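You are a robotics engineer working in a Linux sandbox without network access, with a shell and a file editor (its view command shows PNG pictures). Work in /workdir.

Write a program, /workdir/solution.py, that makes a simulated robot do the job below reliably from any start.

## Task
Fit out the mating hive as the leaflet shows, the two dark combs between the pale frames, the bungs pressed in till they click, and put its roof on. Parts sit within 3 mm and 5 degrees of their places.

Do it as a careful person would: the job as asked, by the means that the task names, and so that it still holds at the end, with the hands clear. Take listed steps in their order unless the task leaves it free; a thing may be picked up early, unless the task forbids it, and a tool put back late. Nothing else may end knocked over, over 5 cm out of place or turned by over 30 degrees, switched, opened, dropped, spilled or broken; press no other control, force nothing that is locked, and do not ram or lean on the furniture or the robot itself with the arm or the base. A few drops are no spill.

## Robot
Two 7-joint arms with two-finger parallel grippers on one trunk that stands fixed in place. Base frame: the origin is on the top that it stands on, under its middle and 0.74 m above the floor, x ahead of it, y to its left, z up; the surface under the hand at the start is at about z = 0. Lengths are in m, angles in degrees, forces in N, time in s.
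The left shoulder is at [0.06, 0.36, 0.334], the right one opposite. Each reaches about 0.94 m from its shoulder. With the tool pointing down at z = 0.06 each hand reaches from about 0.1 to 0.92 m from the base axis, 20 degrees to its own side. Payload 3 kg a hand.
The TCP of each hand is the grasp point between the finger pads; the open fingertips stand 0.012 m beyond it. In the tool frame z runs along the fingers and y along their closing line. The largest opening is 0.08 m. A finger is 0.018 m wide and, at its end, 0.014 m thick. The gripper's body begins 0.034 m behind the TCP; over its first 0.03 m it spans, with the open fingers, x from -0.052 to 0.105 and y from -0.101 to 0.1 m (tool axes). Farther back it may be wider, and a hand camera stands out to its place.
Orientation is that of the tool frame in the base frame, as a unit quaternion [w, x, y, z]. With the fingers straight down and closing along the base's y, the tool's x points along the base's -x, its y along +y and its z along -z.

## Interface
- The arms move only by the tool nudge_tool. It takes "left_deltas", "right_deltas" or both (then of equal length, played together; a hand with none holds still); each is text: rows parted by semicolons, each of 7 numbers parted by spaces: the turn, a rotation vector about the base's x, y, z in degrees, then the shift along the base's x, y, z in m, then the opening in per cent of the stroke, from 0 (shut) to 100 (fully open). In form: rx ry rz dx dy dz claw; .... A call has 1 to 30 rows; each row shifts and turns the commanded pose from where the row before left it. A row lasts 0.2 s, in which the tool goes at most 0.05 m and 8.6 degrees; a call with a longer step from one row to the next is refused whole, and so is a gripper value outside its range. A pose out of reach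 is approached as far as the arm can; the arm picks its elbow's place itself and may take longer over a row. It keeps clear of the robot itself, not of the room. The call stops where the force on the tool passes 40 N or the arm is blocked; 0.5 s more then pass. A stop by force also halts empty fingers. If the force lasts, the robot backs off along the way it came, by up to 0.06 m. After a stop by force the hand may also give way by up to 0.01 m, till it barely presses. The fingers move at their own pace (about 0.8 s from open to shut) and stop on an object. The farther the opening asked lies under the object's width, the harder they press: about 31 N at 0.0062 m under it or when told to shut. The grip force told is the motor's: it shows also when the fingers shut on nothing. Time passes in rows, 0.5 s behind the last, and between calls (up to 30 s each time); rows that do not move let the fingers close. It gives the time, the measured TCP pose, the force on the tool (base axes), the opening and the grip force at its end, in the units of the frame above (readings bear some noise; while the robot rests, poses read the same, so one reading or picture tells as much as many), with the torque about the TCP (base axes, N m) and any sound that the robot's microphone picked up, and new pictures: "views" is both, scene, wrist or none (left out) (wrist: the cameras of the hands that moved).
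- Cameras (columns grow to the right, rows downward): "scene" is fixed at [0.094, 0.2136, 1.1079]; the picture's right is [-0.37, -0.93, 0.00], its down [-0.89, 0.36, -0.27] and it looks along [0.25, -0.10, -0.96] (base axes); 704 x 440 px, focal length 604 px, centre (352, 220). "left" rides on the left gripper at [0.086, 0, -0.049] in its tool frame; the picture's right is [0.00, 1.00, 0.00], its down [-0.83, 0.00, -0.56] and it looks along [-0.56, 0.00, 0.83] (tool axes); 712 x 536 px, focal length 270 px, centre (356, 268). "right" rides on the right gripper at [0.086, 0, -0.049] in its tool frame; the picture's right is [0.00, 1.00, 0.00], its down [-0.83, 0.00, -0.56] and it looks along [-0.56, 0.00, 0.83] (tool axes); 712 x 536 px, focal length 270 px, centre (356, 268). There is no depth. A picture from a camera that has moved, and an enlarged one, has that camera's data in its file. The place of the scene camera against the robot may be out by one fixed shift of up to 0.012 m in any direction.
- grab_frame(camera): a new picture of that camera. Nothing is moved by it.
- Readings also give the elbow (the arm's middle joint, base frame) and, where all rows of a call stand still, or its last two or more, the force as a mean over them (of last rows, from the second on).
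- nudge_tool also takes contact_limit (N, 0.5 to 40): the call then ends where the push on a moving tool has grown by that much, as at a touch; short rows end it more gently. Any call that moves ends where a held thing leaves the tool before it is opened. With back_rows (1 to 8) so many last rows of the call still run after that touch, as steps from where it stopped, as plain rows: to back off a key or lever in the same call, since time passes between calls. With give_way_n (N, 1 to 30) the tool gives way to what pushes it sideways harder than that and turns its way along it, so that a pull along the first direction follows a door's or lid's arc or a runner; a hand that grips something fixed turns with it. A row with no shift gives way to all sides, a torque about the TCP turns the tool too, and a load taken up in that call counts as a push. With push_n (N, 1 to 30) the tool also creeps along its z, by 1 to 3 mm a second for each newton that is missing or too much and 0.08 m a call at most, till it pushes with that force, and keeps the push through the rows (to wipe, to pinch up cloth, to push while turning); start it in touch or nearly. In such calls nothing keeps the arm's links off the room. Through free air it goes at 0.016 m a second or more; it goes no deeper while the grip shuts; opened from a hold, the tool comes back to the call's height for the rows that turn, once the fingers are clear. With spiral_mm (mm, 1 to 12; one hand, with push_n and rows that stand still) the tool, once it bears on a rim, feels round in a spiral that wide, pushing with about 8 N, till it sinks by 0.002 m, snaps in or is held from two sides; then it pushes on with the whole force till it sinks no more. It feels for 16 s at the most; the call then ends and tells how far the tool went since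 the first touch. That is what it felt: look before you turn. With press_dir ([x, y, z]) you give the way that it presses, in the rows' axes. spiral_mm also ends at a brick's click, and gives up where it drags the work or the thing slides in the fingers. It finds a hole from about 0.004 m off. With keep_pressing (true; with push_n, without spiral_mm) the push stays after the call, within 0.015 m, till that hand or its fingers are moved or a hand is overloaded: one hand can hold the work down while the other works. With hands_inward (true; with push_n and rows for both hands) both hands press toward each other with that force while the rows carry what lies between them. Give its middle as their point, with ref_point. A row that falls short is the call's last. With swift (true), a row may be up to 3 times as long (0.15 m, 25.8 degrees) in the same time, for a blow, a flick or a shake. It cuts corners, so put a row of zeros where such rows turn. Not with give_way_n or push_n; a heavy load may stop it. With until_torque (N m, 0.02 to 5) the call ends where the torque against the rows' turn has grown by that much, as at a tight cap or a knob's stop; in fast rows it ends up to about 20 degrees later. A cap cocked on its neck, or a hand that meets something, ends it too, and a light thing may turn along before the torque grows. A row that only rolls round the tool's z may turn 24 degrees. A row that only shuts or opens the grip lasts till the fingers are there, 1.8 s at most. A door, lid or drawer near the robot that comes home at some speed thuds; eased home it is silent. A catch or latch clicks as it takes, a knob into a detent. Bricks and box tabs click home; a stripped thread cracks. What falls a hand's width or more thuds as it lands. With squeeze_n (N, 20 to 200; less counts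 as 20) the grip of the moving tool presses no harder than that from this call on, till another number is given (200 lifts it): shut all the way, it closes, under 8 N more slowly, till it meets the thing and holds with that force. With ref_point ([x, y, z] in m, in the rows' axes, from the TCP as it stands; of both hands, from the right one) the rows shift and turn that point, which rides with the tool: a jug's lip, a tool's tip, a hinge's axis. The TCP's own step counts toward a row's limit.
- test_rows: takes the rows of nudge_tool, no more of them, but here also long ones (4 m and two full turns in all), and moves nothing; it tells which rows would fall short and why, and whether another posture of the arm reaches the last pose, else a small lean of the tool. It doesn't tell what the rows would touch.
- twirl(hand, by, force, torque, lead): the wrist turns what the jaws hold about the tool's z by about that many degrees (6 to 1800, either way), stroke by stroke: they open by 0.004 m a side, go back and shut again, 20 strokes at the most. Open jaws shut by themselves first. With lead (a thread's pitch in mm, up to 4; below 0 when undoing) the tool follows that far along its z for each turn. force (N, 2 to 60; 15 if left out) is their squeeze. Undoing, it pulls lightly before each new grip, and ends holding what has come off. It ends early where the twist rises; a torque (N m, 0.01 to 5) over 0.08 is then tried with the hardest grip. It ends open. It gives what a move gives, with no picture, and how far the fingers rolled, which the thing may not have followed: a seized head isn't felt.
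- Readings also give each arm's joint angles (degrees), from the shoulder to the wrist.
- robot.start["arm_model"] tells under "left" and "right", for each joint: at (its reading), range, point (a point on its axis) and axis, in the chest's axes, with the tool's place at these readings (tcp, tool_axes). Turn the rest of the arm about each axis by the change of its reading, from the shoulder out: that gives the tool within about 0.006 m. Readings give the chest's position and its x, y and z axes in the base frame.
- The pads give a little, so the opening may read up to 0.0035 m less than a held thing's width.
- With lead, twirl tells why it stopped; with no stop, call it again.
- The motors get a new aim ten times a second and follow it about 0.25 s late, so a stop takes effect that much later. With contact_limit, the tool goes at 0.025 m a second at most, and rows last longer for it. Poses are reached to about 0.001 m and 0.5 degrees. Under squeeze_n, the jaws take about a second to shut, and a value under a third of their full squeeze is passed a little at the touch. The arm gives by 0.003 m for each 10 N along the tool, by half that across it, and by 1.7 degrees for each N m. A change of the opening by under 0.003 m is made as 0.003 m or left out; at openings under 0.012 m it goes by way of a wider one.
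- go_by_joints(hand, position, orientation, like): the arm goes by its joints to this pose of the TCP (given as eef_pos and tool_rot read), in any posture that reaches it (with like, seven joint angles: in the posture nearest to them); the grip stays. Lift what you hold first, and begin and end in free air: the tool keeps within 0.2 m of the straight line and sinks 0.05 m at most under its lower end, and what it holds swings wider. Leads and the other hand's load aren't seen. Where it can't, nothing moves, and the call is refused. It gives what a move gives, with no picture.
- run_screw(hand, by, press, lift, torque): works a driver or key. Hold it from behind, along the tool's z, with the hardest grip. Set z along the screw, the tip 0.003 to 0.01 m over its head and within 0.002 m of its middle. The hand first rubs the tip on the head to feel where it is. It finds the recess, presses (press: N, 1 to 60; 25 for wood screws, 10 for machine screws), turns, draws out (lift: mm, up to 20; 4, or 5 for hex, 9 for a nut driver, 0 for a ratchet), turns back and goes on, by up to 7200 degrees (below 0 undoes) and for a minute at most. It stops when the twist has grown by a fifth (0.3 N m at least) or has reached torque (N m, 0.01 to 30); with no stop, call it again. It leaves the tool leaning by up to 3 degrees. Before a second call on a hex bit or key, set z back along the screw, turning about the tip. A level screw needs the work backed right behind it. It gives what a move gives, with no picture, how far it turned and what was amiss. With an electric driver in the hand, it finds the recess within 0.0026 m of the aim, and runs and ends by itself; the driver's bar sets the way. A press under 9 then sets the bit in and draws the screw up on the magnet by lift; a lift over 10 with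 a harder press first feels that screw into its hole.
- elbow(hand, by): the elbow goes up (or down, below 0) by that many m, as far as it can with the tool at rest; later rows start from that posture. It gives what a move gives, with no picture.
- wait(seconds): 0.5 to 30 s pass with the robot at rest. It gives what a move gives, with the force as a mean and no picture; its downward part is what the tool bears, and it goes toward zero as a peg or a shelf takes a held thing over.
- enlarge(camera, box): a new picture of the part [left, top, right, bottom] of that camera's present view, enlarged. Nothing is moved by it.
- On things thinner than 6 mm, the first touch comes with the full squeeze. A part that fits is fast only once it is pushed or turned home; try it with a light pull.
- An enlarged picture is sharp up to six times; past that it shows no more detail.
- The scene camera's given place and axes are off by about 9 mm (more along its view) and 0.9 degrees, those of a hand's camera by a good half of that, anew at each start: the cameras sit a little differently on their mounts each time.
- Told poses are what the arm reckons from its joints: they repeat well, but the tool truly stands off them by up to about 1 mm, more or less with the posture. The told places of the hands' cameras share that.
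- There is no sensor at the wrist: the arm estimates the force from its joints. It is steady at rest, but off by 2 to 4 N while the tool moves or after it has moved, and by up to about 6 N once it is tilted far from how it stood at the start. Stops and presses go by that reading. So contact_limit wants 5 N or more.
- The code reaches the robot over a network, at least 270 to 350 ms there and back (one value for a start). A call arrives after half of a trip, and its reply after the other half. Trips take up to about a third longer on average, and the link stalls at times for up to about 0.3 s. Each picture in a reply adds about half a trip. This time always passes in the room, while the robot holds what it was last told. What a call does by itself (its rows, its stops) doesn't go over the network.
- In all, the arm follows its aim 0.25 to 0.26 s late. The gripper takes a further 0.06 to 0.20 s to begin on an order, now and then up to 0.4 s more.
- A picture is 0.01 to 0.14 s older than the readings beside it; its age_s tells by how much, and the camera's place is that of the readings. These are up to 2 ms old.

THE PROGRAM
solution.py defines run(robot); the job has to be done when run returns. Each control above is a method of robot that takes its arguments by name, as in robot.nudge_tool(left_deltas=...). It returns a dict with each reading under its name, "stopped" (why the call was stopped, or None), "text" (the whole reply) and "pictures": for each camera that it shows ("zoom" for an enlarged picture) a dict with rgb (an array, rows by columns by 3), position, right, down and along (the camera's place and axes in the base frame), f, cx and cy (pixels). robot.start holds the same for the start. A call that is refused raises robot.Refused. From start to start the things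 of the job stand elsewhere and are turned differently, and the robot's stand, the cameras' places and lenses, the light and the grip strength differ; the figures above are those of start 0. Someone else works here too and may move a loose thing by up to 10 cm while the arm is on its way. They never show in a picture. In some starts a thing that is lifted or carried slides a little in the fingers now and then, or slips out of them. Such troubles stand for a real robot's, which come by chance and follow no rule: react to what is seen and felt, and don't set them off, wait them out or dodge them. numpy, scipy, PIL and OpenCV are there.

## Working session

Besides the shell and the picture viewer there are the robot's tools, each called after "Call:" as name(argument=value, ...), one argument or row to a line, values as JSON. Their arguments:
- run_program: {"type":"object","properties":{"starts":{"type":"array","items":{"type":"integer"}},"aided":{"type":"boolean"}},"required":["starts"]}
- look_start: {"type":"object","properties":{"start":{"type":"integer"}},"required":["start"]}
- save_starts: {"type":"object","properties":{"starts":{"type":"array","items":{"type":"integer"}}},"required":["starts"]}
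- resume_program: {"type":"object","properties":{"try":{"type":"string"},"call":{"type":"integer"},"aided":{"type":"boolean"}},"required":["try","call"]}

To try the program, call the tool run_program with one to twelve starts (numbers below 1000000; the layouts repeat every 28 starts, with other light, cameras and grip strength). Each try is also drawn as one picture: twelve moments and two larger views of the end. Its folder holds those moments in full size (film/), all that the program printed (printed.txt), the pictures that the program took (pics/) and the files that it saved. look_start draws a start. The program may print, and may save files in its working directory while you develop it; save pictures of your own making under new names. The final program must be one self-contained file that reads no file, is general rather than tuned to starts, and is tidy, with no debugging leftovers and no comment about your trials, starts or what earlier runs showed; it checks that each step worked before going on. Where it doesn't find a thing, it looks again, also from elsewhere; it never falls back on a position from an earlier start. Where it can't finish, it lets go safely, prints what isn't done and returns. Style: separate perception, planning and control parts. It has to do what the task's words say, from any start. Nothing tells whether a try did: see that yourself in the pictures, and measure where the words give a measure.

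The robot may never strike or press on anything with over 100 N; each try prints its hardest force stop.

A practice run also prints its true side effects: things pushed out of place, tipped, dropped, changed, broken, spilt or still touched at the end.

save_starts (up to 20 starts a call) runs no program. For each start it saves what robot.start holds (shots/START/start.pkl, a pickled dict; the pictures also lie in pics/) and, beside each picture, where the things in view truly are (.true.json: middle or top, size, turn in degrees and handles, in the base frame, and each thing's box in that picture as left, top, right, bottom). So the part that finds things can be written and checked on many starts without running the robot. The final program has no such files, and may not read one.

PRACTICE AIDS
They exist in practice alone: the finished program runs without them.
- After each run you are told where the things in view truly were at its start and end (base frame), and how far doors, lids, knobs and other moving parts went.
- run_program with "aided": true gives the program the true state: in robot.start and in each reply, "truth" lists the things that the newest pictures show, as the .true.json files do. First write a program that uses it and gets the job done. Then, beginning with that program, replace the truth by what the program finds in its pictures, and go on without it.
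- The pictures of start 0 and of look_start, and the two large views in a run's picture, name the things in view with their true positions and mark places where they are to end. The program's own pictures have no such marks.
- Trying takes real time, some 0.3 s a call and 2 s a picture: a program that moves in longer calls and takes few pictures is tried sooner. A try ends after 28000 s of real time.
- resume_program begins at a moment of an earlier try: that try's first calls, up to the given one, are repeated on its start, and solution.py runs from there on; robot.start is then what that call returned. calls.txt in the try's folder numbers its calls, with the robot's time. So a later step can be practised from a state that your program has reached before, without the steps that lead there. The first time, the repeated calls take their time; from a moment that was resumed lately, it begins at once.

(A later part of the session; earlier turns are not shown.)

```bash
cd /workdir && cat src/b_things.py && cat src/c_vision.py
```

```text
# =====================================================================================
# The things of the job
# =====================================================================================
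# Every shape is drawn in mm as it stands in the finished hive: origin under its middle,
# x toward the hive's back, y along the hive, z up.

def both_sides(material, *span, axis):
    mirrored = list(span)
    mirrored[2 * axis:2 * axis + 2] = -span[2 * axis + 1], -span[2 * axis]
    return [(material, *span), (material, *mirrored)]


def walls(material, x, y, thickness, bottom, top):
    return (both_sides(material, x - thickness, x, -y, y, bottom, top, axis=0)
            + both_sides(material, thickness - x, x - thickness, y - thickness, y, bottom, top, axis=1))


def spread(low, high, step):
    count = max(1, int(round((high - low) / step)))
    return low + (np.arange(count) + 0.5) * (high - low) / count


class Shape:
    """Boxes with materials, and the points on their edges and faces that a camera can check."""

    def __init__(self, blocks, labels=(), step=5):
        self.boxes = self.screens = Boxes.of([block[1:] for block in blocks])
        self.step = step * MM
        self.edges, self.faces = [], []
        for index, block in enumerate(blocks):
            self._add_block(block[0], self.boxes.centres[index], self.boxes.halves[index])
        for material, *span in labels:
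            self._add_label(material, Boxes.of([span]))
        corners = self.boxes.corners()
        self.low, self.high = corners.min(0), corners.max(0)
        self.middle = (self.low + self.high) / 2

    def _free(self, points):
        return self.boxes.distance(points) > 0

    def _add_block(self, material, centre, half):
        axes = np.eye(3)
        for k in range(3):
            i, j = (k + 1) % 3, (k + 2) % 3
            for a, b in itertools.product((-1, 1), repeat=2):
                one, two = a * axes[i], b * axes[j]
                points = centre + (one + two) * half + np.outer(spread(-half[k], half[k], self.step), axes[k])
                convex = np.all([self._free(points + 1e-4 * d) for d in (one + two, one - two, two - one)], axis=0)
                self.edges += [(p, axes[k], one, two, material, True) for p in points[convex]]
            grid = np.array([u * axes[i] + v * axes[j] for u in spread(-half[i], half[i], 2 * self.step)
                             for v in spread(-half[j], half[j], 2 * self.step)])
            for normal in (axes[k], -axes[k]):
                points = centre + normal * half + grid
                self.faces += [(p, normal, material) for p in points[self._free(points + 1e-4 * normal)]]

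    def _add_label(self, material, label):
        centre, half, axes = label.centres[0], label.halves[0], np.eye(3)
        self.faces = [(p, n, material if label.distance(p[None])[0] < 1e-4 else m) for p, n, m in self.faces]
        for k in (0, 1):
            for side in (axes[1 - k], -axes[1 - k]):
                for along in spread(-half[k], half[k], self.step):
                    rim = unit(axes[2] + 0.01 * side)
                    self.edges.append((centre + side * half + along * axes[k], axes[k], axes[2], rim, material, True))

    def add_ring(self, material, y, z, radius, up=1, outward=1):
        """The round edge of a disc (outward 1) or of a hole (outward -1)."""
        for angle in spread(0, 2 * np.pi, 0.2):
            radial = np.array([np.cos(angle), np.sin(angle), 0])
            self.edges.append((np.array([0, y, z]) * MM + radial * radius * MM, np.cross([0, 0, 1], radial),
                               np.array([0, 0, up]), outward * radial, material, True))

    def add_cylinder(self, material, radius, bottom, top):
        self.add_ring(material, 0, bottom, radius, up=-1)
        self.add_ring(material, 0, top, radius - 0.5)
        angles = np.linspace(0, 2 * np.pi, 25)
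        radials = np.stack([np.cos(angles), np.sin(angles), 0 * angles], axis=1)
        up = np.array([0.0, 0.0, 1.0])
        for one, two in zip(radials, radials[1:]):
            radial = unit(one + two)
            for z in spread(bottom, top, 2.5):
                self.edges.append(((radial * radius + up * z) * MM, up, one, two, material, False))
            self.faces += [((radial * radius + up * (bottom + top) / 2) * MM, radial, material),
                           ((radial * radius * 0.7 + up * top) * MM, up, material),
                           ((radial * radius * 0.7 + up * bottom) * MM, -up, material)]

    def finish(self):
        self.edges = [np.array(column) for column in zip(*self.edges)]
        self.faces = [np.array(column) for column in zip(*self.faces)]
        return self


HIVE_RIM = 137
GROOVE = -42
NOTCHES = (-16, 21, 58, 95)
HOLES = (-75, 75)


def hive_shape():
    blocks = walls("yellow", 82, 127, 6, 0, HIVE_RIM) + [("yellow", -76, 76, -121, 121, 0, 12)]
    blocks += both_sides("pale", -68, 68, 113, 121, 12, 125, axis=1)
    blocks += both_sides("pale", 68, 76, -121, GROOVE - 3.5, 12, 125, axis=0)
    blocks += both_sides("pale", 68, 76, GROOVE + 3.5, 121, 12, 115, axis=0)
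    starts = [GROOVE + 3.5] + [y + 11 for y in NOTCHES]
    for start, end in zip(starts, [y - 11 for y in NOTCHES] + [121]):
        blocks += both_sides("pale", 68, 76, start, end, 115, 125, axis=0)
    blocks += [("yellow", -117, -82, -50, 50, 6, 12)]
    blocks += both_sides("metal", -87, -82, 30.5, 38, 12, 70.5, axis=1)
    blocks += both_sides("metal", -90, -87, 23, 38, 12, 70.5, axis=1)
    return Shape(blocks, step=6).finish()


def frame_shape(label, wax):
    blocks = [("pale", -75, 75, -10, 10, 90, 100), ("pale", -55, 55, -7, 7, 0, 7), (wax, -55, 55, -3, 3, 7, 90)]
    blocks += both_sides("pale", 55, 61.5, -7, 7, 0, 90, axis=0)
    return Shape(blocks, [(label, -20, 20, -7, 7, 100, 100)], step=4).finish()


def crown_shape():
    shape = Shape([("pine", -75, 75, -120, 120, 0, 6), ("cork", -7, 7, -35, 35, 6, 26)], step=6)
    for y in HOLES:
        shape.add_ring("pine", y, 6, 12.5, outward=-1)
        shape.faces = [face for face in shape.faces if np.hypot(face[0][0], face[0][1] - y * MM) > 14 * MM]
    return shape.finish()


def bung_shape():
    shape = Shape([("cork", -17, 17, -17, 17, 7, 23), ("cork", -12, 12, -12, 12, 0, 7)])
    shape.edges, shape.faces = [], []
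    shape.screens = Boxes.of([(-11, 11, -11, 11, 8, 22)])
    shape.add_cylinder("cork", 17, 7, 23)
    return shape.finish()


def roof_shape():
    blocks = [("metal", -91, 91, -136, 136, 42, 44), ("cork", -8, 8, -45, 45, 44, 64)]
    return Shape(blocks + walls("yellow", 90, 135, 6, 0, 42), step=7).finish()


def rack_shape():
    blocks = [("brown", -60, 60, -125, 125, 0, 8)]
    for y, half in ((-100, 3.5), (-60, 4), (-20, 8), (20, 8), (60, 8), (100, 8)):
        blocks += [("brown", -60, 60, y + side * half, y + side * (half + 7), 8, 28) for side in (-1, 1)]
    return Shape(blocks, step=10).finish()


def leaflet_shape():
    """A card that leans back from its foot line."""
    return Shape([("paper", 0, 3, -210, 210, 0, 315)], step=12).finish()


def feeder_shape():
    blocks = walls("white", 66.5, 31.5, 3, 0, 105)
    blocks += [("white", -63.5, 63.5, -28.5, 28.5, 0, 3), ("white", -6, 6, -28.5, 28.5, 85, 105)]
    return Shape(blocks, step=4).finish()


HIVE = hive_shape()
GATE = Shape([("metal", -2, 2, -30, 30, 0, 100), ("red", -21.7, -2, -9, 9, 78.5, 98.5)], step=3).finish()
EXCLUDER = Shape([("blue", -75, 75, -3, 3, 0, 112)], step=4).finish()
FEEDER = feeder_shape()
COMB = frame_shape("red", "brown")
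FOUNDATION = frame_shape("white", "yellow")
CROWN = crown_shape()
BUNG = bung_shape()
ROOF = roof_shape()
RACK = rack_shape()
LEAFLET = leaflet_shape()


def hand_boxes(opening):
    """Fingers, body, camera and wrist in the tool frame."""
    inner = opening / MM / 2
    fingers = (both_sides("", -9, 9, inner, inner + 14, -5, 12, axis=1)
               + both_sides("", -10, 10, inner + 6, inner + 20, -14, -5, axis=1)
               + both_sides("", -11, 11, inner + 6, inner + 27, -34, -14, axis=1))
    body = [(-23, 23, -103, 103, -60, -34), (-33, 33, -105, 105, -125, -60), (-54, 0, -20, 20, -85, -40),
            (72, 114, -16, 16, -80, -36), (30, 90, -8, 8, -100, -60), (-47, 47, -47, 47, -200, -100)]
    return Boxes.of([finger[1:] for finger in fingers] + body)


# =====================================================================================
# Perception
# =====================================================================================

# Mean and spread of each material's colour: log red / green, log blue / green and log
# brightness, all taken against the table's colour.
COLOURS = {
    "table": ((0.0, 0.0, -0.05), (0.05, 0.05, 0.45)),
    "yellow": ((0.55, -1.15, 0.0), (0.12, 0.45, 0.45)),
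    "pale": ((0.37, -0.03, 0.4), (0.06, 0.1, 0.4)),
    "pine": ((0.5, -0.06, 0.2), (0.06, 0.07, 0.25)),
    "cork": ((0.6, -0.2, 0.0), (0.08, 0.1, 0.35)),
    "brown": ((0.68, -0.2, -0.5), (0.1, 0.15, 0.45)),
    "red": ((1.3, 0.15, -0.2), (0.25, 0.15, 0.45)),
    "blue": ((-0.45, 0.7, -0.4), (0.3, 0.15, 0.45)),
    "white": ((0.24, 0.2, 0.35), (0.05, 0.06, 0.5)),
    "metal": ((0.23, 0.25, 0.1), (0.06, 0.08, 0.4)),
    "paper": ((0.3, 0.17, 0.35), (0.05, 0.07, 0.3)),
}
OVERLAY_WIDTH = 712


def sample(image, pixels):
    """Bilinear values at pixel places of any array shape."""
    flat = pixels.reshape(-1, 2).astype(np.float32)
    rows = np.resize(flat, (len(flat) // 1024 + 1, 1024, 2))
    values = cv2.remap(image, rows, None, cv2.INTER_LINEAR, borderMode=cv2.BORDER_REPLICATE)
    return values.reshape((-1,) + image.shape[2:])[:len(flat)].reshape(pixels.shape[:-1] + image.shape[2:])


def log_colours(rgb):
    logs = np.log(rgb + 4.0)
    return np.stack([logs[..., 0] - logs[..., 1], logs[..., 2] - logs[..., 1], np.log(rgb.mean(-1) + 4.0)], axis=-1)


class Camera:
    """What is learnt about one hand's camera: its offset on the mount and its colour cast."""

    def __init__(self):
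        self.offset = np.zeros(6)
        self.table_colour = None


class View:
    """One picture with its camera's place."""

    def __init__(self, picture, camera, screens):
        self.camera, self.screens = camera, screens
        self.image = cv2.GaussianBlur(picture["rgb"].astype(np.float32), (0, 0), 0.7)
        self.size = np.array(self.image.shape[1::-1])
        self.focal = picture["f"]
        self.centre = np.array([picture["cx"], picture["cy"]]) - 0.5
        self.told = shift(*picture["position"])
        axes = np.stack([picture["right"], picture["down"], picture["along"]], axis=1)
        self.told[:3, :3] = Rotation.from_matrix(axes).as_matrix()
        self.colours = log_colours(self.image)
        self.colours -= self._table_colour()
        self.maps = {}

    def _table_colour(self):
        colours = self.colours[::4, ::4].reshape(-1, 3)
        green = colours[(colours[:, 0] < -0.07) & (colours[:, 1] < -0.03) & (colours[:, 1] > -0.5)]
        if len(green) > 0.08 * len(colours) or self.camera.table_colour is None:
            self.camera.table_colour = np.median(green if len(green) else colours, axis=0)
        return self.camera.table_colour

    @property
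    def pose(self):
        return self.told @ from_twist(self.camera.offset)

    def project(self, points, pose=None):
        local = apply(inverse(self.pose if pose is None else pose), points)
        return local[..., :2] / np.maximum(local[..., 2:], 1e-3) * self.focal + self.centre

    def within(self, pixels, margin=3):
        return ((pixels > margin) & (pixels < self.size - 1 - margin)).all(-1)

    def likeness(self, material):
        """A map from 0 to 1 of how well each pixel suits a material."""
        if material not in self.maps:
            mean, deviation = np.array(COLOURS[material], np.float32)
            squares = (((self.colours - mean) / deviation) ** 2).sum(-1)
            self.maps[material] = (1 / (1 + (squares / 7) ** 3)).astype(np.float32)
        return self.maps[material]

    def suits(self, pixels, materials):
        """The likeness at pixels; the first axis runs along the materials."""
        result = np.zeros(pixels.shape[:-1], np.float32)
        for material in set(materials):
            result[materials == material] = sample(self.likeness(material), pixels[materials == material])
        return result


@dataclass
class Traces:
    """A model's visible edge points in one view, and the picture's edge strength across each."""
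    view: View
    points: np.ndarray
    pixels: np.ndarray
    normals: np.ndarray
    slopes: np.ndarray
    strength: np.ndarray
    gradient: np.ndarray
    reach: int

    STEP = 0.5

    def peaks(self, expected, window):
        """For each point the offset of the best edge near the expected offset, and its strength."""
        offsets = np.arange(-self.reach, self.reach + 1) * self.STEP
        g = self.gradient
        summit = np.zeros(g.shape, bool)
        summit[:, 1:-1] = (g[:, 1:-1] > g[:, :-2]) & (g[:, 1:-1] >= g[:, 2:])
        merit = summit * self.strength * np.exp(-0.5 * ((offsets - expected[:, None]) / window) ** 2)
        rows, best = np.arange(len(g)), np.clip(merit.argmax(1), 1, g.shape[1] - 2)
        before, here, after = g[rows, best - 1], g[rows, best], g[rows, best + 1]
        refined = np.clip(0.5 * (before - after) / np.minimum(before - 2 * here + after, -1e-6), -1, 1)
        return offsets[best] + refined * self.STEP, (summit * self.strength)[rows, best]


def trace(view, shape, pose, screens, reach):
    """Read the picture across the shape's visible edges, reach m to either side."""
    points, tangents, one, two, materials, creases = shape.edges
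    rotation, eye = pose[:3, :3], view.pose[:3, 3]
    world, one, two = apply(pose, points), one @ rotation.T, two @ rotation.T
    sight = unit(eye - world)
    facing = np.stack([(one * sight).sum(1), (two * sight).sum(1)], axis=1)
    outline = (facing > 0).sum(1) == 1
    keep = np.where(creases, facing.max(1) > 0.03, outline) & view.within(view.project(world))
    keep &= np.abs((tangents @ rotation.T * sight).sum(1)) < 0.985
    blockers = Boxes.join([shape.screens.at(pose), view.screens, screens])
    keep[keep] = ~blockers.hide(eye, (world + (one + two) * 0.3 * MM + sight * 1.5 * MM)[keep])
    if keep.sum() < 6:
        return None
    world, outward = world[keep], (one + two)[keep]
    pixels = view.project(world)
    along = unit(view.project(world + tangents[keep] @ rotation.T * 1e-4) - pixels)
    normals = along[:, ::-1] * [-1, 1]
    flat = np.abs((one * two).sum(1))[keep] > 0.999
    outward = np.where(flat[:, None], unit(two - one)[keep], outward)
    normals *= np.sign(((view.project(world + outward * 1e-4) - pixels) * normals).sum(1, keepdims=True) + 1e-12)
    slopes = np.stack([((view.project(world + 1e-4 * d) - pixels) * normals).sum(1) / 1e-4 for d in np.eye(3)], axis=1)
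    count = int(np.clip(reach * np.median(np.linalg.norm(slopes, axis=1)), 4, 70) / Traces.STEP)
    across = pixels[:, None] + np.arange(-count - 2, count + 3)[:, None] * Traces.STEP * normals[:, None]
    profile = np.mean([sample(view.image, across + side * along[:, None]) for side in (-2.0, 0.0, 2.0)], axis=0)
    gradient = np.linalg.norm(profile[:, 4:] - profile[:, :-4], axis=2)
    inside = view.suits(across[:, 2:-2] - 2.0 * normals[:, None], materials[keep])
    strength = gradient ** 2 / (gradient ** 2 + 14.0 ** 2) * (0.5 + 0.5 * inside) * view.within(across[:, 2:-2], 1)
    return Traces(view, points[keep], pixels, normals, slopes, strength, gradient, count)


@dataclass
class Fit:
    pose: np.ndarray
    support: float = 0.0
    count: int = 0
    matches: list = field(default_factory=list)


def search_twist(traces, jacobians, sigma):
    """The twist within about two sigma that lays the model's edges on the strongest picture edges."""
    random = np.random.default_rng(0)
    best, width = np.zeros(6), 1.0
    for _ in range(5):
        trials = best + width * sigma * random.standard_normal((500, 6))
        trials[0] = best
        scores = -0.01 * ((trials / sigma) ** 2).sum(1) * sum(len(j) for j in jacobians) / 6
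        for t, jacobian in zip(traces, jacobians):
            blur = max(0.5, 0.15 * width * np.median(np.linalg.norm(jacobian * sigma, axis=1)) / t.STEP)
            strength = cv2.GaussianBlur(t.strength, (2 * int(3 * blur) + 1, 1), blur)
            index = np.clip(np.rint(trials @ jacobian.T / t.STEP).astype(int) + t.reach, 0, 2 * t.reach)
            scores += strength[np.arange(len(strength)), index].sum(1)
        best, width = trials[scores.argmax()], width * 0.5
    return best


def fit_edges(shape, pose, views, screens, frame, sigma, search=True):
    """Refine a pose. It may shift along and turn about the axes of frame by sigma (mm and degrees)."""
    sigma = np.maximum(np.r_[np.array(sigma[:3]) * MM, np.radians(sigma[3:])], 1e-6)
    radius = np.linalg.norm(apply(pose, shape.boxes.corners()) - frame[:3, 3], axis=1).max()
    reach = 2.5 * (sigma[:3].max() + 0.6 * radius * sigma[3:].max())
    total, result = np.zeros(6), Fit(pose)
    for stage in range(0 if search else 1, 3):
        moved = frame @ from_twist(total) @ inverse(frame) @ pose
        traces = [t for t in (trace(v, shape, moved, screens, 3 * MM if stage else reach) for v in views) if t]
        if not traces:
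            return Fit(moved)
        levers = [apply(moved, t.points) - apply(frame, total[:3]) for t in traces]
        jacobians = [np.hstack([t.slopes @ frame[:3, :3], np.cross(lever, t.slopes) @ frame[:3, :3]])
                     for t, lever in zip(traces, levers)]
        twist = np.zeros(6) if stage else search_twist(traces, jacobians, sigma)
        jacobian = np.vstack(jacobians)
        for window in (2.5, 1.5, 1.0):
            peaks = [t.peaks(j @ twist, window) for t, j in zip(traces, jacobians)]
            offsets, strength = (np.concatenate(column) for column in zip(*peaks))
            for _ in range(3):
                weight = strength / (1 + ((offsets - jacobian @ twist) / (0.6 * window)) ** 2) ** 2 / 2.0
                information = jacobian.T @ (jacobian * weight[:, None]) + np.diag(sigma ** -2.0)
                twist = np.linalg.solve(information, jacobian.T @ (weight * offsets) - total / sigma ** 2)
        total = total + twist
        found = (np.abs(offsets - jacobian @ twist) < 1.3) * np.minimum(strength / 0.35, 1)
        matches = [(t.view, t.points, t.pixels + offset[:, None] * t.normals, t.normals, power)
                   for t, (offset, power) in zip(traces, peaks)]
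        result = Fit(frame @ from_twist(total) @ inverse(frame) @ pose, found.mean(), len(found), matches)
    return result


def upright_frame(shape, pose):
    return shift(*apply(pose, shape.middle))


def calibrate(camera, views, hive_pose):
    """Find a camera's offset on its mount, and the hive's pose, from several views of the hive."""
    nothing = Boxes.of([])
    scales = np.r_[[5 * MM] * 3, [0.01] * 3, 0.05, 0.05, 0.7 * MM, 0.1, np.tile([0.5 * MM] * 3 + [0.0015] * 3, len(views))]
    for sigma in ((6, 6, 4, 0.6, 0.6, 1.0), (1.5, 1.5, 1.5, 0.3, 0.3, 0.3)):
        frame = upright_frame(HIVE, hive_pose)
        fits = [fit_edges(HIVE, hive_pose, [view], nothing, frame, sigma) for view in views]
        if sum(fit.support > 0.45 for fit in fits) < 3:
            raise Trouble("the hive's edges are not clear enough to align the camera")

        def unpack(values):
            values = values * scales
            pose = shift(*hive_pose[:2, 3]) @ from_twist(np.r_[values[6:9], 0, 0, values[9]])
            return values[:6], pose @ turn("z", heading(hive_pose[:, 0])), values[10:].reshape(-1, 6)

        def residuals(values):
            offset, pose, arm_errors = unpack(values)
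            rows = [values]
            for fit, arm_error in zip(fits, arm_errors):
                for view, points, pixels, normals, strength in fit.matches if fit.support > 0.45 else ():
                    inliers = np.abs(((view.project(apply(fit.pose, points)) - pixels) * normals).sum(1)) < 1.0
                    seen = view.project(apply(pose, points), view.told @ from_twist(arm_error) @ from_twist(offset))
                    rows.append(((seen - pixels) * normals).sum(1) * inliers * np.sqrt(strength))
            return np.concatenate(rows)

        camera.offset, hive_pose, _ = unpack(least_squares(residuals, np.zeros(len(scales)), method="lm").x)
    return hive_pose
```

```bash
cd /workdir && cat src/e_arm.py && cat dev/dv.py dev/lib0.py dev/tab.py dev/build.sh
```

```text
# =====================================================================================
# Planning
# =====================================================================================

def about(axis, angles):
    """Rotation matrices about y or z for an array of angles in rad."""
    cos, sin, matrices = np.cos(angles), np.sin(angles), np.zeros(np.shape(angles) + (3, 3))
    i, j, k = (2, 0, 1) if axis == "y" else (0, 1, 2)
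    matrices[..., i, i], matrices[..., j, j], matrices[..., k, k] = cos, cos, 1
    matrices[..., j, i], matrices[..., i, j] = sin, -sin
    return matrices


class Arm:
    """The kinematics of one arm. Joint angles are given as the robot reads them."""

    UPPER = np.array([0.0825, 0, 0.316])
    FORE = np.array([-0.0825, 0, 0.384])
    WRIST = np.array([-0.088, 0, 0.207])
    RADII = np.array([0.085, 0.065, 0.06, 0.062, 0.062, 0.062, 0.06, 0.06, 0.062, 0.062, 0.058, 0.058, 0.055,
                      0.06, 0.052, 0.052])
    TRUNK = slice(0, 8)
    LIMB = slice(6, None)
    ROLLS = np.radians(np.arange(-207.0, 118.0, 2.0))

    def __init__(self, model, chest):
        self.shoulder = np.array(model["point"][0]) + chest
        self.limits = np.array(model["range"])
        mirror = np.sign(model["axis"][0][2])
        self.signs = np.array([mirror, 1, mirror, 1, mirror, 1, mirror])

    def links(self, joints):
        """The orientations of the seven links, for one posture or many."""
        angles = np.radians(np.asarray(joints) * self.signs)
        return list(itertools.accumulate((about(axis, angles[..., i]) for i, axis in enumerate("zyzyzyz")), np.matmul))

    def tool(self, joints):
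        links = self.links(joints)
        pose = shift(*(self.shoulder + links[2] @ self.UPPER + links[3] @ self.FORE + links[5] @ self.WRIST))
        pose[:3, :3] = links[6]
        return pose

    def spheres(self, joints):
        """Centres of the spheres (of RADII) that cover the arm from its foot to its wrist."""
        links, shoulder = self.links(joints), self.shoulder
        elbow = shoulder + links[2] @ self.UPPER
        wrist = elbow + links[3] @ self.FORE
        return np.array([shoulder - [0, 0, 0.3], shoulder - [0, 0, 0.2], shoulder - [0, 0, 0.11],
                         shoulder + 0.07 * links[1][:, 1], shoulder - 0.07 * links[1][:, 1],
                         shoulder + 0.1 * links[1][:, 2], shoulder + 0.19 * links[1][:, 2],
                         shoulder + 0.27 * links[1][:, 2], elbow + 0.055 * links[3][:, 1],
                         elbow - 0.055 * links[3][:, 1], wrist - 0.28 * links[3][:, 2], wrist - 0.19 * links[3][:, 2],
                         wrist - 0.1 * links[3][:, 2] + 0.06 * self.signs[0] * links[4][:, 1], wrist,
                         wrist + 0.07 * self.signs[0] * links[4][:, 1], wrist + links[5] @ [-0.088, 0, -0.03]])

    def postures(self, tool):
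        """All postures within the joints' ranges that put the tool at a pose."""
        roll = np.tile(self.ROLLS * self.signs[6], 2)
        hand = tool[:3, :3] @ about("z", -roll)
        back = (self.shoulder - tool[:3, 3]) @ hand + self.WRIST
        upper, fore = np.linalg.norm(self.UPPER), np.linalg.norm(self.FORE)
        straight = np.arctan2(self.UPPER[0], self.UPPER[2]) - np.arctan2(self.FORE[0], self.FORE[2])
        with np.errstate(invalid="ignore", divide="ignore"):
            bend = straight + np.arccos(((back ** 2).sum(1) - upper ** 2 - fore ** 2) / (2 * upper * fore))
            seen = -(about("y", -bend) @ self.UPPER + self.FORE)
            twist = np.arcsin(-back[:, 1] / seen[:, 0])
        twist[len(self.ROLLS):] = np.pi - twist[len(self.ROLLS):]
        nod = np.arctan2(seen[:, 0] * np.cos(twist), seen[:, 2]) - np.arctan2(back[:, 0], back[:, 2])
        top = hand @ about("y", -nod) @ about("z", -twist) @ about("y", -bend)
        lean = np.arccos(np.clip(top[:, 2, 2], -1, 1))
        solutions = [np.stack([np.arctan2(s * top[:, 1, 2], s * top[:, 0, 2]), s * lean,
                               np.arctan2(s * top[:, 2, 1], -s * top[:, 2, 0]), bend, twist, nod, roll], axis=1)
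                     for s in (1, -1)]
        joints = np.degrees(np.vstack(solutions)) * self.signs
        middle = self.limits.mean(1)
        joints = middle + wrap(joints - middle)
        return joints[((joints > self.limits[:, 0]) & (joints < self.limits[:, 1])).all(1)]

    def strain(self, joints):
        """How awkward postures are: near a joint's end, the elbow swung or low, the wrist straight."""
        room = np.minimum(joints - self.limits[:, 0], self.limits[:, 1] - joints)
        room[..., 3] = np.minimum(2.5 * room[..., 3], 1.5 * (joints[..., 3] - 35))
        links = self.links(joints)
        elbow_height = (links[2] @ self.UPPER)[..., 2]
        return (12 * np.exp(-room / 8).sum(-1) + 2 * links[3][..., 2, 1] ** 2 + (joints[..., 2] / 120) ** 2
                + (joints[..., 4] / 120) ** 2 + 30 * np.maximum(0.15 - elbow_height, 0))

    def posture(self, tool, near=None):
        """The easiest posture for a pose and its strain; with near, one that follows on from that posture."""
        joints = self.postures(tool)
        if near is not None:
            joints = joints[np.abs(joints - near)[:, 3:].max(1, initial=0) < 45]
        if not len(joints):
            return None, np.inf
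        strain = self.strain(joints)
        return joints[strain.argmin()], strain.min()


import pickle,time,json,glob,os
from sol import *
np.set_printoptions(precision=4,suppress=True,linewidth=200)
def toolpose(r,h):
    q=r[h+'_tool_rot']; T=shift(*r[h+'_eef_pos']); T[:3,:3]=Rotation.from_quat([q[1],q[2],q[3],q[0]]).as_matrix(); return T
def oldview(f,h,cam):
    d=pickle.load(open(f+'.pkl','rb')); r=d['last']
    return View(d['P'],cam,hand_boxes(r[h+'_grip_width']).at(toolpose(r,h)))
def overlay(view,items,sc=1.5,screens=None):
    im=cv2.resize(view.image.clip(0,255).astype(np.uint8),None,fx=sc,fy=sc,interpolation=cv2.INTER_CUBIC)[...,::-1].copy()
    for shape,pose in items:
        t=trace(view,shape,pose,screens or Boxes.of([]),0.003)
        if t is None: continue
        o,s=t.peaks(np.zeros(len(t.pixels)),1.0)
        for p,oo,ss in zip(t.pixels,o,s):
            u=((p+.5)*sc-.5)*16
            cv2.circle(im,(int(u[0]),int(u[1])),18,(0,255,0) if abs(oo)<1.3 and ss>.2 else (255,0,255),-1,cv2.LINE_AA,4)
    return im
def grid(ims,cols,out,w=None):
    h=max(i.shape[0] for i in ims); ww=max(i.shape[1] for i in ims)
    ims=[np.pad(i,((0,h-i.shape[0]),(0,ww-i.shape[1]),(0,0))) for i in ims]
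    while len(ims)%cols: ims.append(ims[0]*0)
    M=np.vstack([np.hstack(ims[i:i+cols]) for i in range(0,len(ims),cols)])
    if w: M=cv2.resize(M,None,fx=w/M.shape[1],fy=w/M.shape[1],interpolation=cv2.INTER_AREA)
    cv2.imwrite(out,M,[cv2.IMWRITE_JPEG_QUALITY,88])
def show(T):
    return f"{(T[:3,3]*1000).round(1)} {Rotation.from_matrix(T[:3,:3]).as_euler('xyz',degrees=True).round(2)}"
import numpy as np, pickle, time
from scipy.spatial.transform import Rotation as Rot
from PIL import Image
DOWN=np.diag([-1.,1,-1])
def Rz(d): return Rot.from_euler('z',d,degrees=True).as_matrix()
def Ry(d): return Rot.from_euler('y',d,degrees=True).as_matrix()
def Rx(d): return Rot.from_euler('x',d,degrees=True).as_matrix()
def q2R(q): return Rot.from_quat([q[1],q[2],q[3],q[0]]).as_matrix()
def R2q(R):
    q=Rot.from_matrix(R).as_quat(); return [float(q[3]),float(q[0]),float(q[1]),float(q[2])]
class Bot:
    def __init__(s,robot):
        s.r=robot; s.last=robot.start; s.claw={'left':100,'right':100}; s.n=0
    def pose(s,h): return np.array(s.last[h+'_eef_pos']),q2R(s.last[h+'_tool_rot'])
    def rows(s,h,p,R,claw=None,step=0.045,turn=8.0):
        p0,R0=s.pose(h)
        if R is None: R=R0
        if claw is not None: s.claw[h]=claw
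        d=np.array(p)-p0; w=Rot.from_matrix(R@R0.T).as_rotvec(degrees=True)
        n=max(1,int(np.ceil(max(np.linalg.norm(d)/step,np.linalg.norm(w)/turn))))
        return [np.r_[w/n,d/n,s.claw[h]] for _ in range(n)]
    def send(s,h,rows,**k):
        k.setdefault('views','none')
        for i in range(0,len(rows),30):
            t='; '.join(' '.join(f'{v:.5f}' for v in r) for r in rows[i:i+30])
            s.last=s.r.nudge_tool(**{h+'_deltas':t},**k)
            if s.last['stopped']: print('STOP',s.last['stopped']); break
        return s.last
    def go(s,h,p,R=None,claw=None,step=0.045,turn=8.0,**k):
        return s.send(h,s.rows(h,p,R,claw,step,turn),**k)
    def snap(s,c,name=None):
        r=s.r.grab_frame(camera=c); P=r['pictures'][c]
        if name: s.save(P,name,r)
        return P
    def zoom(s,c,box,name=None):
        r=s.r.enlarge(camera=c,box=[int(b) for b in box]); P=r['pictures']['zoom']
        if name: s.save(P,name,r)
        return P
    def save(s,P,name,r=None):
        Image.fromarray(P['rgb']).save(name+'.png'); pickle.dump(dict(P=P,last={k:v for k,v in s.last.items() if k!='pictures'},truth=r.get('truth')),open(name+'.pkl','wb'))
def proj(P,X):
    d=np.asarray(X,float)-P['position']; z=d@P['along']
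    return np.stack([P['cx']+P['f']*(d@P['right'])/z,P['cy']+P['f']*(d@P['down'])/z],-1)
CAM=np.array([0.0861,0,-0.0493])
def view_pose(target,yaw,pitch,dist):
    """camera axis through target; pitch = angle of the view axis from straight down"""
    R=Rz(yaw)@Ry(34.2-pitch)@DOWN
    al=R@np.array([-0.5623,0,0.8269])
    c=np.array(target)-al*dist
    return c-R@CAM,R
def hop(b,h,p,R,zs=0.32):
    p0,R0=b.pose(h)
    if p0[2]<zs-0.01: b.go(h,[p0[0],p0[1],zs])
    rows=b.rows(h,[p[0],p[1],max(zs,p[2])],R)
    b.send(h,rows)
    b.go(h,p,R)
    b.go(h,p,R)
    p1,R1=b.pose(h)
    print(h,np.round(p,3),'err',np.round(p1-p,4),np.round(Rot.from_matrix(R1@R.T).as_rotvec(degrees=True),1),b.last[h+'_joint angles'])
def zoom_at(b,h,X,w,name,P=None):
    p,R=b.pose(h)
    P=dict(position=p+R@CAM,right=R[:,1],down=R@np.array([-0.8269,0,-0.5623]),along=R@np.array([-0.5623,0,0.8269]),f=270.5,cx=356,cy=268)
    c=proj(P,X); hh=w*536/712
    l=np.clip(c[0]-w/2,0,712-w); t=np.clip(c[1]-hh/2,0,536-hh)
    return b.zoom(h,[l,t,l+w,t+hh],name)
import json,pickle,numpy as np
from PIL import Image
for s in range(28):
    T={}
    for c in ['scene','left','right']:
        for t in json.load(open(f'shots/{s}/pics/000_{c}.true.json'))['things']:
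            T[(t['name'],tuple(t['centre']))]=t
    d=pickle.load(open(f'shots/{s}/start.pkl','rb'))
    print('==',s,'cam',d['pictures']['scene']['position'],d['pictures']['scene']['f'],d['pictures']['scene']['rgb'].shape,'L',d['left_eef_pos'],'R',d['right_eef_pos'],d['chest position'], d['pictures']['left']['f'], d['pictures']['left']['rgb'].shape)
    print('  '+' | '.join(f"{k[0].split()[0][:5]+k[0].split()[-1][:2]} {t['centre'][0]:.3f} {t['centre'][1]:.3f} {t['yaw']:.0f}" for k,t in sorted(T.items())))
ims=[Image.open(f'shots/{s}/pics/000_scene.png').resize((528,330)) for s in range(28)]
for k in range(3):
    M=Image.new('RGB',(528*3,330*4))
    for i,im in enumerate(ims[k*12:k*12+12]): M.paste(im,(528*(i%3),330*(i//3)))
    M.save(f'dev/m{k}.jpg',quality=88)
#!/bin/sh
cd /workdir; cat src/*.py > dev/sol.py
```

View /workdir/start0/pics/000_scene.png

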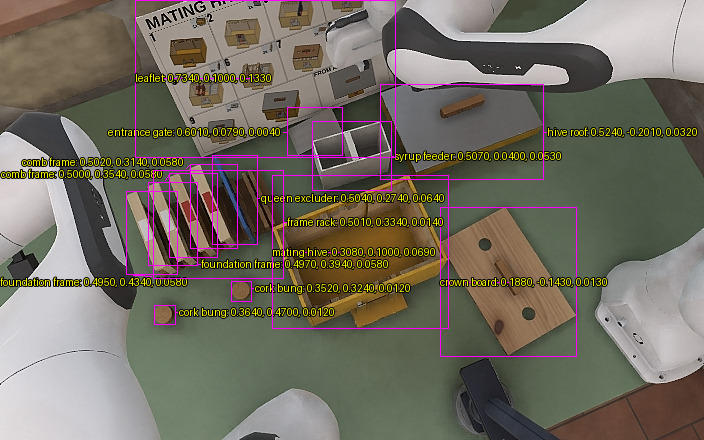

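```bash
cd /workdir && python3 dev/tab.py | grep -v '^==' | cut -c1-420; ls runs runs/005_start2 runs/004_start0 runs/006_start22; cat shots/0/pics/000_scene.true.json | head -80
```

```text
  combfr 0.500 0.354 -87 | combfr 0.502 0.314 -87 | corkbu 0.352 0.324 99 | corkbu 0.364 0.470 -153 | crownbo 0.188 -0.143 7 | entraga 0.601 0.079 1 | foundfr 0.495 0.434 -87 | foundfr 0.497 0.394 -87 | framera 0.501 0.334 -87 | hivero 0.524 -0.201 -91 | leaflle 0.734 0.100 -90 | matinhi 0.308 0.100 -90 | queenex 0.504 0.274 -87 | syrupfe 0.507 0.040 175
  combfr 0.502 0.542 -74 | combfr 0.513 0.504 -74 | corkbu 0.268 0.596 -8 | corkbu 0.279 0.493 -20 | crownbo 0.203 -0.086 -69 | entraga 0.509 0.287 102 | foundfr 0.479 0.619 -74 | foundfr 0.490 0.580 -74 | framera 0.507 0.523 -74 | hivero 0.511 -0.089 -97 | leaflle 0.737 0.215 -90 | matinhi 0.307 0.200 -90 | queenex 0.524 0.465 -74 | syrupfe 0.321 0.399 -88
  combfr 0.497 0.257 -96 | combfr 0.501 0.297 -96 | corkbu 0.282 0.248 -65 | corkbu 0.363 0.339 -121 | crownbo 0.264 -0.298 -172 | entraga 0.307 0.498 114 | foundfr 0.506 0.337 -96 | foundfr 0.510 0.376 -96 | framera 0.499 0.277 -96 | hivero 0.518 -0.289 -86 | leaflle 0.734 0.000 -90 | matinhi 0.308 0.000 -90 | queenex 0.492 0.217 -96 | syrupfe 0.503 0.057 24
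  combfr 0.485 0.105 -86 | combfr 0.488 0.065 -86 | corkbu 0.322 0.099 82 | corkbu 0.328 0.034 -101 | crownbo 0.195 -0.530 5 | entraga 0.304 0.250 59 | foundfr 0.479 0.184 -86 | foundfr 0.482 0.145 -86 | framera 0.486 0.085 -86 | hivero 0.512 -0.500 -90 | leaflle 0.738 -0.238 -90 | matinhi 0.308 -0.200 -90 | queenex 0.490 0.025 -86 | syrupfe 0.512 -0.264 -49
  combfr 0.453 0.151 -92 | combfr 0.454 0.191 -92 | corkbu 0.269 0.139 -81 | corkbu 0.296 0.252 -92 | crownbo 0.241 -0.388 114 | entraga 0.577 -0.062 -17 | foundfr 0.456 0.231 -92 | foundfr 0.457 0.271 -92 | framera 0.453 0.171 -92 | hivero 0.513 -0.411 -95 | leaflle 0.734 -0.100 -90 | matinhi 0.308 -0.100 -90 | queenex 0.451 0.111 -92 | syrupfe 0.345 0.403 102
  combfr 0.443 0.198 -101 | combfr 0.450 0.238 -101 | corkbu 0.219 0.235 18 | corkbu 0.282 0.231 -95 | crownbo 0.232 -0.410 -108 | entraga 0.490 -0.002 -168 | foundfr 0.458 0.277 -101 | foundfr 0.466 0.316 -101 | framera 0.446 0.218 -101 | hivero 0.463 -0.205 -90 | leaflle 0.674 -0.098 -89 | queenex 0.435 0.159 -101 | syrupfe 0.110 0.121 156
  combfr 0.494 0.030 -90 | combfr 0.494 0.070 -90 | corkbu 0.256 0.173 -58 | corkbu 0.359 0.098 160 | crownbo 0.229 -0.552 -33 | entraga 0.595 -0.252 4 | foundfr 0.494 0.110 -90 | foundfr 0.494 0.150 -90 | framera 0.494 0.050 -90 | hivero 0.501 -0.517 -85 | leaflle 0.734 -0.200 -90 | matinhi 0.308 -0.200 -90 | queenex 0.495 -0.010 -90 | syrupfe 0.259 0.037 0
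  combfr 0.484 0.059 -95 | combfr 0.488 0.099 -95 | corkbu 0.279 0.127 -50 | corkbu 0.368 0.215 -89 | crownbo 0.197 -0.514 10 | entraga 0.254 0.010 -116 | foundfr 0.492 0.139 -95 | foundfr 0.495 0.179 -95 | framera 0.486 0.079 -95 | hivero 0.518 -0.550 -87 | leaflle 0.726 -0.161 -91 | matinhi 0.308 -0.200 -90 | queenex 0.480 0.019 -95 | syrupfe 0.503 -0.265 130
  combfr 0.502 0.410 -117 | combfr 0.520 0.446 -117 | corkbu 0.240 0.419 -75 | corkbu 0.302 0.405 -124 | crownbo 0.208 -0.160 -11 | entraga 0.505 -0.007 174 | foundfr 0.538 0.482 -117 | foundfr 0.556 0.517 -117 | framera 0.511 0.428 -117 | hivero 0.514 -0.230 -96 | leaflle 0.734 0.100 -90 | matinhi 0.307 0.100 -90 | queenex 0.484 0.375 -117 | syrupfe 0.246 0.315 -95
  combfr 0.474 0.081 -81 | combfr 0.480 0.041 -81 | corkbu 0.254 0.058 -32 | corkbu 0.335 -0.024 -97 | crownbo 0.194 -0.519 12 | entraga 0.552 -0.290 1 | foundfr 0.461 0.160 -81 | foundfr 0.467 0.120 -81 | framera 0.477 0.061 -81 | hivero 0.469 -0.553 -95 | leaflle 0.684 -0.250 -90 | matinhi 0.258 -0.250 -90 | queenex 0.486 0.002 -81 | syrupfe 0.437 -0.241 -156
  combfr 0.468 0.091 -74 | combfr 0.478 0.052 -74 | corkbu 0.275 0.028 -74 | corkbu 0.346 0.021 -90 | crownbo 0.243 -0.543 -79 | entraga 0.194 -0.010 167 | foundfr 0.446 0.168 -74 | foundfr 0.457 0.129 -74 | framera 0.473 0.071 -74 | hivero 0.469 -0.534 -87 | leaflle 0.684 -0.250 -90 | matinhi 0.258 -0.250 -90 | queenex 0.489 0.014 -74 | syrupfe 0.421 -0.251 172
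  combfr 0.504 0.442 -78 | combfr 0.512 0.403 -78 | corkbu 0.366 0.417 -87 | corkbu 0.371 0.510 122 | crownbo 0.174 -0.146 171 | entraga 0.270 0.493 -145 | foundfr 0.487 0.520 -78 | foundfr 0.496 0.481 -78 | framera 0.508 0.423 -78 | hivero 0.524 0.013 -90 | leaflle 0.737 0.132 -90 | matinhi 0.307 0.100 -90 | queenex 0.521 0.364 -78 | syrupfe 0.273 0.316 -91
  combfr 0.473 0.039 -93 | combfr 0.475 0.079 -93 | corkbu 0.330 -0.015 -71 | corkbu 0.355 0.066 -94 | crownbo 0.228 -0.552 -70 | entraga 0.533 -0.235 -163 | foundfr 0.478 0.119 -93 | foundfr 0.480 0.159 -93 | framera 0.474 0.059 -93 | hivero 0.489 -0.539 -83 | leaflle 0.723 -0.292 -88 | matinhi 0.308 -0.250 -90 | queenex 0.471 -0.001 -93 | syrupfe 0.215 -0.038 -71
  combfr 0.531 0.174 -90 | combfr 0.531 0.214 -90 | corkbu 0.275 0.174 -105 | corkbu 0.316 0.108 -88 | crownbo 0.275 -0.451 -128 | entraga 0.303 0.358 126 | foundfr 0.531 0.254 -90 | foundfr 0.531 0.294 -90 | framera 0.531 0.194 -90 | hivero 0.521 -0.371 -88 | leaflle 0.734 -0.100 -90 | matinhi 0.308 -0.100 -90 | queenex 0.530 0.134 -90 | syrupfe 0.512 -0.051 79
  combfr 0.475 0.223 -91 | combfr 0.476 0.263 -91 | corkbu 0.299 0.340 42 | corkbu 0.345 0.191 -116 | crownbo 0.239 -0.385 -92 | foundfr 0.477 0.303 -91 | foundfr 0.478 0.343 -91 | framera 0.476 0.243 -91 | hivero 0.444 -0.343 -86 | leaflle 0.676 -0.033 -88 | matinhi 0.258 -0.050 -90 | queenex 0.475 0.183 -91 | syrupfe 0.450 0.041 100
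  combfr 0.457 0.058 -95 | combfr 0.461 0.097 -95 | corkbu 0.291 0.058 143 | corkbu 0.299 0.168 -118 | crownbo 0.180 -0.562 140 | entraga 0.461 -0.201 -86 | foundfr 0.464 0.137 -95 | foundfr 0.467 0.177 -95 | framera 0.459 0.078 -95 | hivero 0.468 -0.574 -85 | leaflle 0.684 -0.250 -90 | matinhi 0.258 -0.250 -90 | queenex 0.454 0.018 -95 | syrupfe 0.195 -0.002 -167
  combfr 0.506 0.315 -110 | combfr 0.520 0.352 -110 | corkbu 0.264 0.353 -93 | corkbu 0.373 0.231 -69 | crownbo 0.269 -0.227 0 | entraga 0.469 -0.018 -13 | foundfr 0.533 0.390 -110 | foundfr 0.547 0.428 -110 | framera 0.513 0.334 -110 | hivero 0.511 -0.347 -90 | leaflle 0.734 0.000 -90 | matinhi 0.308 0.000 -90 | queenex 0.493 0.277 -110 | syrupfe 0.548 -0.038 170
  combfr 0.471 0.376 -94 | combfr 0.474 0.416 -94 | corkbu 0.318 0.484 -139 | corkbu 0.345 0.368 -69 | crownbo 0.178 -0.175 87 | entraga 0.660 0.376 76 | foundfr 0.476 0.456 -94 | foundfr 0.479 0.496 -94 | framera 0.472 0.396 -94 | hivero 0.512 -0.200 -90 | leaflle 0.724 0.074 -88 | matinhi 0.307 0.100 -90 | queenex 0.468 0.336 -94 | syrupfe 0.486 0.090 -12
  combfr 0.507 0.365 -93 | combfr 0.509 0.405 -93 | corkbu 0.260 0.510 -51 | corkbu 0.362 0.412 62 | crownbo 0.242 -0.163 168 | entraga 0.282 0.295 -100 | foundfr 0.512 0.445 -93 | foundfr 0.514 0.485 -93 | framera 0.508 0.385 -93 | hivero 0.519 -0.179 -91 | leaflle 0.731 0.079 -90 | matinhi 0.308 0.100 -90 | queenex 0.505 0.325 -93 | syrupfe 0.491 0.155 94
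  combfr 0.513 0.318 -89 | combfr 0.513 0.358 -89 | corkbu 0.255 0.310 -78 | corkbu 0.354 0.354 121 | entraga 0.480 0.008 90 | foundfr 0.512 0.398 -89 | foundfr 0.512 0.438 -89 | framera 0.513 0.338 -89 | hivero 0.501 -0.318 -78 | leaflle 0.734 0.000 -90 | matinhi 0.308 0.000 -90 | queenex 0.514 0.278 -89 | syrupfe 0.189 0.210 -66
  combfr 0.525 0.239 -87 | combfr 0.527 0.199 -87 | corkbu 0.385 0.199 -108 | crownbo 0.315 -0.473 89 | entraga 0.532 -0.153 -67 | foundfr 0.521 0.319 -87 | foundfr 0.523 0.279 -87 | framera 0.526 0.219 -87 | hivero 0.526 -0.366 -90 | leaflle 0.732 -0.066 -90 | matinhi 0.308 -0.100 -90 | queenex 0.529 0.159 -87 | syrupfe 0.240 0.147 136
  combfr 0.511 0.297 -85 | combfr 0.515 0.257 -85 | corkbu 0.234 0.336 45 | corkbu 0.376 0.338 -104 | crownbo 0.288 -0.315 100 | entraga 0.471 -0.075 -175 | foundfr 0.504 0.376 -85 | foundfr 0.507 0.337 -85 | framera 0.513 0.277 -85 | hivero 0.510 -0.328 -86 | leaflle 0.727 0.023 -90 | matinhi 0.308 0.000 -90 | queenex 0.518 0.217 -85 | syrupfe 0.225 0.215 -30
  combfr 0.411 0.038 -93 | combfr 0.413 0.078 -93 | corkbu 0.269 0.032 -90 | corkbu 0.271 0.113 64 | crownbo 0.156 -0.551 3 | entraga 0.600 0.056 -84 | foundfr 0.415 0.118 -93 | foundfr 0.418 0.158 -93 | framera 0.412 0.058 -93 | hivero 0.459 -0.557 89 | leaflle 0.672 -0.247 -91 | matinhi 0.258 -0.250 -90 | queenex 0.408 -0.002 -93 | syrupfe 0.159 -0.005 127
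  combfr 0.519 0.076 -92 | combfr 0.520 0.116 -92 | corkbu 0.336 0.183 -105 | corkbu 0.360 0.072 55 | crownbo 0.233 -0.519 -171 | entraga 0.483 -0.177 173 | foundfr 0.522 0.156 -92 | foundfr 0.523 0.196 -92 | framera 0.520 0.096 -92 | hivero 0.527 -0.492 -90 | leaflle 0.732 -0.151 -89 | matinhi 0.308 -0.200 -90 | queenex 0.518 0.036 -92 | syrupfe 0.231 0.036 -52
  combfr 0.495 0.183 -90 | combfr 0.495 0.223 -90 | corkbu 0.280 0.286 163 | corkbu 0.314 0.225 -73 | crownbo 0.312 -0.426 -92 | entraga 0.163 0.114 40 | foundfr 0.495 0.263 -90 | foundfr 0.495 0.303 -90 | framera 0.495 0.203 -90 | hivero 0.520 -0.327 92 | leaflle 0.734 -0.100 -90 | matinhi 0.308 -0.100 -90 | queenex 0.496 0.143 -90 | syrupfe 0.514 -0.078 -136
  combfr 0.478 0.568 -73 | combfr 0.489 0.529 -73 | corkbu 0.262 0.611 -111 | corkbu 0.276 0.528 -55 | crownbo 0.212 -0.085 136 | entraga 0.571 0.347 14 | foundfr 0.454 0.644 -73 | foundfr 0.466 0.606 -73 | framera 0.484 0.549 -73 | hivero 0.515 -0.128 -92 | leaflle 0.731 0.235 -91 | matinhi 0.307 0.200 -90 | queenex 0.501 0.491 -73 | syrupfe 0.486 0.244 -173
  combfr 0.486 0.050 -87 | combfr 0.488 0.010 -87 | corkbu 0.191 0.131 -74 | corkbu 0.280 0.106 173 | crownbo 0.191 -0.548 -78 | entraga 0.467 -0.187 -41 | foundfr 0.481 0.130 -87 | foundfr 0.484 0.090 -87 | framera 0.487 0.030 -87 | hivero 0.462 -0.537 -87 | leaflle 0.684 -0.200 -90 | matinhi 0.258 -0.200 -90 | queenex 0.491 -0.030 -87 | syrupfe 0.267 0.002 -65
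  combfr 0.431 0.084 -82 | combfr 0.437 0.044 -82 | corkbu 0.179 0.040 -87 | corkbu 0.206 -0.028 -109 | crownbo 0.197 -0.529 -12 | entraga 0.465 -0.201 -123 | foundfr 0.420 0.163 -82 | foundfr 0.426 0.124 -82 | framera 0.434 0.064 -82 | hivero 0.470 -0.526 -93 | leaflle 0.684 -0.250 -90 | matinhi 0.258 -0.250 -90 | queenex 0.442 0.005 -82 | syrupfe 0.426 -0.299 -178
runs:
002_start1
004_start0
005_start2
006_start22
007_start2
008_start2
009_start2

runs/004_start0:
calls.txt
feeder_topz.pkl
feeder_topz.png
film
film.png
gate_top.pkl
gate_top.png
gate_topz.pkl
gate_topz.png
hive_front.pkl
hive_front.png
hive_frontz.pkl
hive_frontz.png
hive_top.pkl
hive_top.png
hive_topz.pkl
hive_topz.png
leaf.pkl
leaf.png
leafz0.pkl
leafz0.png
leafz1.pkl
leafz1.png
leafz2.pkl
leafz2.png
leafz3.pkl
leafz3.png
pics
printed.txt
scene.pkl
scene.png
solution.py

runs/005_start2:
calls.txt
cork.pkl
cork.png
film
film.png
frame0.pkl
frame0.png
frame1.pkl
frame1.png
frame2.pkl
frame2.png
gate0.pkl
gate0.png
gate2.pkl
gate2.png
gate3.pkl
gate3.png
gate4.pkl
gate4.png
hand0.pkl
hand0.png
hand0z.pkl
hand0z.png
hand1.pkl
hand1.png
hand1z.pkl
hand1z.png
hive0.pkl
hive0.png
hive0z.pkl
hive0z.png
hive1.pkl
hive1.png
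hive1z.pkl
hive1z.png
hive2.pkl
hive2.png
hive2z.pkl
hive2z.png
hive3.pkl
hive3.png
hive3z.pkl
hive3z.png
hive4.pkl
hive4.png
hive4z.pkl
hive4z.png
hive5.pkl
hive5.png
hive5z.pkl
hive5z.png
pics
printed.txt
rail0.pkl
rail0.png
rail0f.pkl
rail0f.png
rail1.pkl
rail1.png
rail2.pkl
rail2.png
scene.pkl
scene.png
solution.py

runs/006_start22:
calls.txt
film
film.png
ins.pkl
ins.png
over.pkl
over.png
pics
printed.txt
scene.pkl
scene.png
solution.py
v0.pkl
v0.png
v1.pkl
v1.png
v2.pkl
v2.png
v3.pkl
v3.png
v4.pkl
v4.png
v5.pkl
v5.png
{"time_s": 0.0, "things": [{"name": "foundation frame", "centre": [0.495, 0.434, 0.058], "size": [0.02, 0.15, 0.1], "yaw": -87.0, "tilt": 0, "foot_top_z": [0.008, 0.108], "box": [126, 191, 177, 274]}, {"name": "comb frame", "centre": [0.5, 0.354, 0.058], "size": [0.02, 0.15, 0.1], "yaw": -87.0, "tilt": 0, "foot_top_z": [0.008, 0.108], "box": [169, 173, 217, 257]}, {"name": "comb frame", "centre": [0.502, 0.314, 0.058], "size": [0.02, 0.15, 0.1], "yaw": -87.0, "tilt": 0, "foot_top_z": [0.008, 0.108], "box": [190, 164, 237, 248]}, {"name": "foundation frame", "centre": [0.497, 0.394, 0.058], "size": [0.02, 0.15, 0.1], "yaw": -87.0, "tilt": 0, "foot_top_z": [0.008, 0.108], "box": [148, 182, 197, 265]}, {"name": "queen excluder", "centre": [0.504, 0.274, 0.064], "size": [0.006, 0.15, 0.112], "yaw": -87.0, "tilt": 0, "foot_top_z": [0.008, 0.12], "box": [212, 155, 257, 244]}, {"name": "entrance gate", "centre": [0.601, 0.079, 0.004], "size": [0.06, 0.024, 0.1], "yaw": 1.0, "tilt": 76, "foot_top_z": [-0.02, 0.028], "box": [287, 107, 342, 155]}, {"name": "syrup feeder", "centre": [0.507, 0.04, 0.053], "size": [0.063, 0.133, 0.105], "yaw": 175.0, "tilt": 0, "foot_top_z": [0.0, 0.105], "box": [312, 121, 391, 190]}, {"name": "crown board", "centre": [0.188, -0.143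, 0.013], "size": [0.24, 0.15, 0.026], "yaw": 7.0, "tilt": 0, "foot_top_z": [0.0, 0.026], "box": [440, 207, 576, 356]}, {"name": "hive roof", "centre": [0.524, -0.201, 0.032], "size": [0.272, 0.182, 0.064], "yaw": -91.0, "tilt": 0, "foot_top_z": [0.0, 0.064], "box": [380, 84, 543, 179]}, {"name": "cork bung", "centre": [0.352, 0.324, 0.012], "size": [0.034, 0.034, 0.023], "yaw": 99.0, "tilt": 0, "foot_top_z": [0.0, 0.023], "box": [231, 281, 251, 301]}, {"name": "cork bung", "centre": [0.364, 0.47, 0.012], "size": [0.034, 0.034, 0.023], "yaw": -153.0, "tilt": 0, "foot_top_z": [0.0, 0.023], "box": [154, 305, 175, 324]}, {"name": "leaflet", "centre": [0.734, 0.1, 0.133], "size": [0.42, 0.193, 0.265], "yaw": -90.0, "tilt": 0, "foot_top_z": [0.0, 0.265], "box": [135, 0, 395, 157]}, {"name": "mating hive", "centre": [0.308, 0.1, 0.069], "size": [0.254, 0.199, 0.137], "yaw": -90.0, "tilt": 0, "foot_top_z": [0.0, 0.137], "box": [272, 175, 448, 328]}, {"name": "frame rack", "centre": [0.501, 0.334, 0.014], "size": [0.25, 0.12, 0.028], "yaw": -87.0, "tilt": 0, "foot_top_z": [0.0, 0.028], "box": [153, 170, 283, 278]}]}
```

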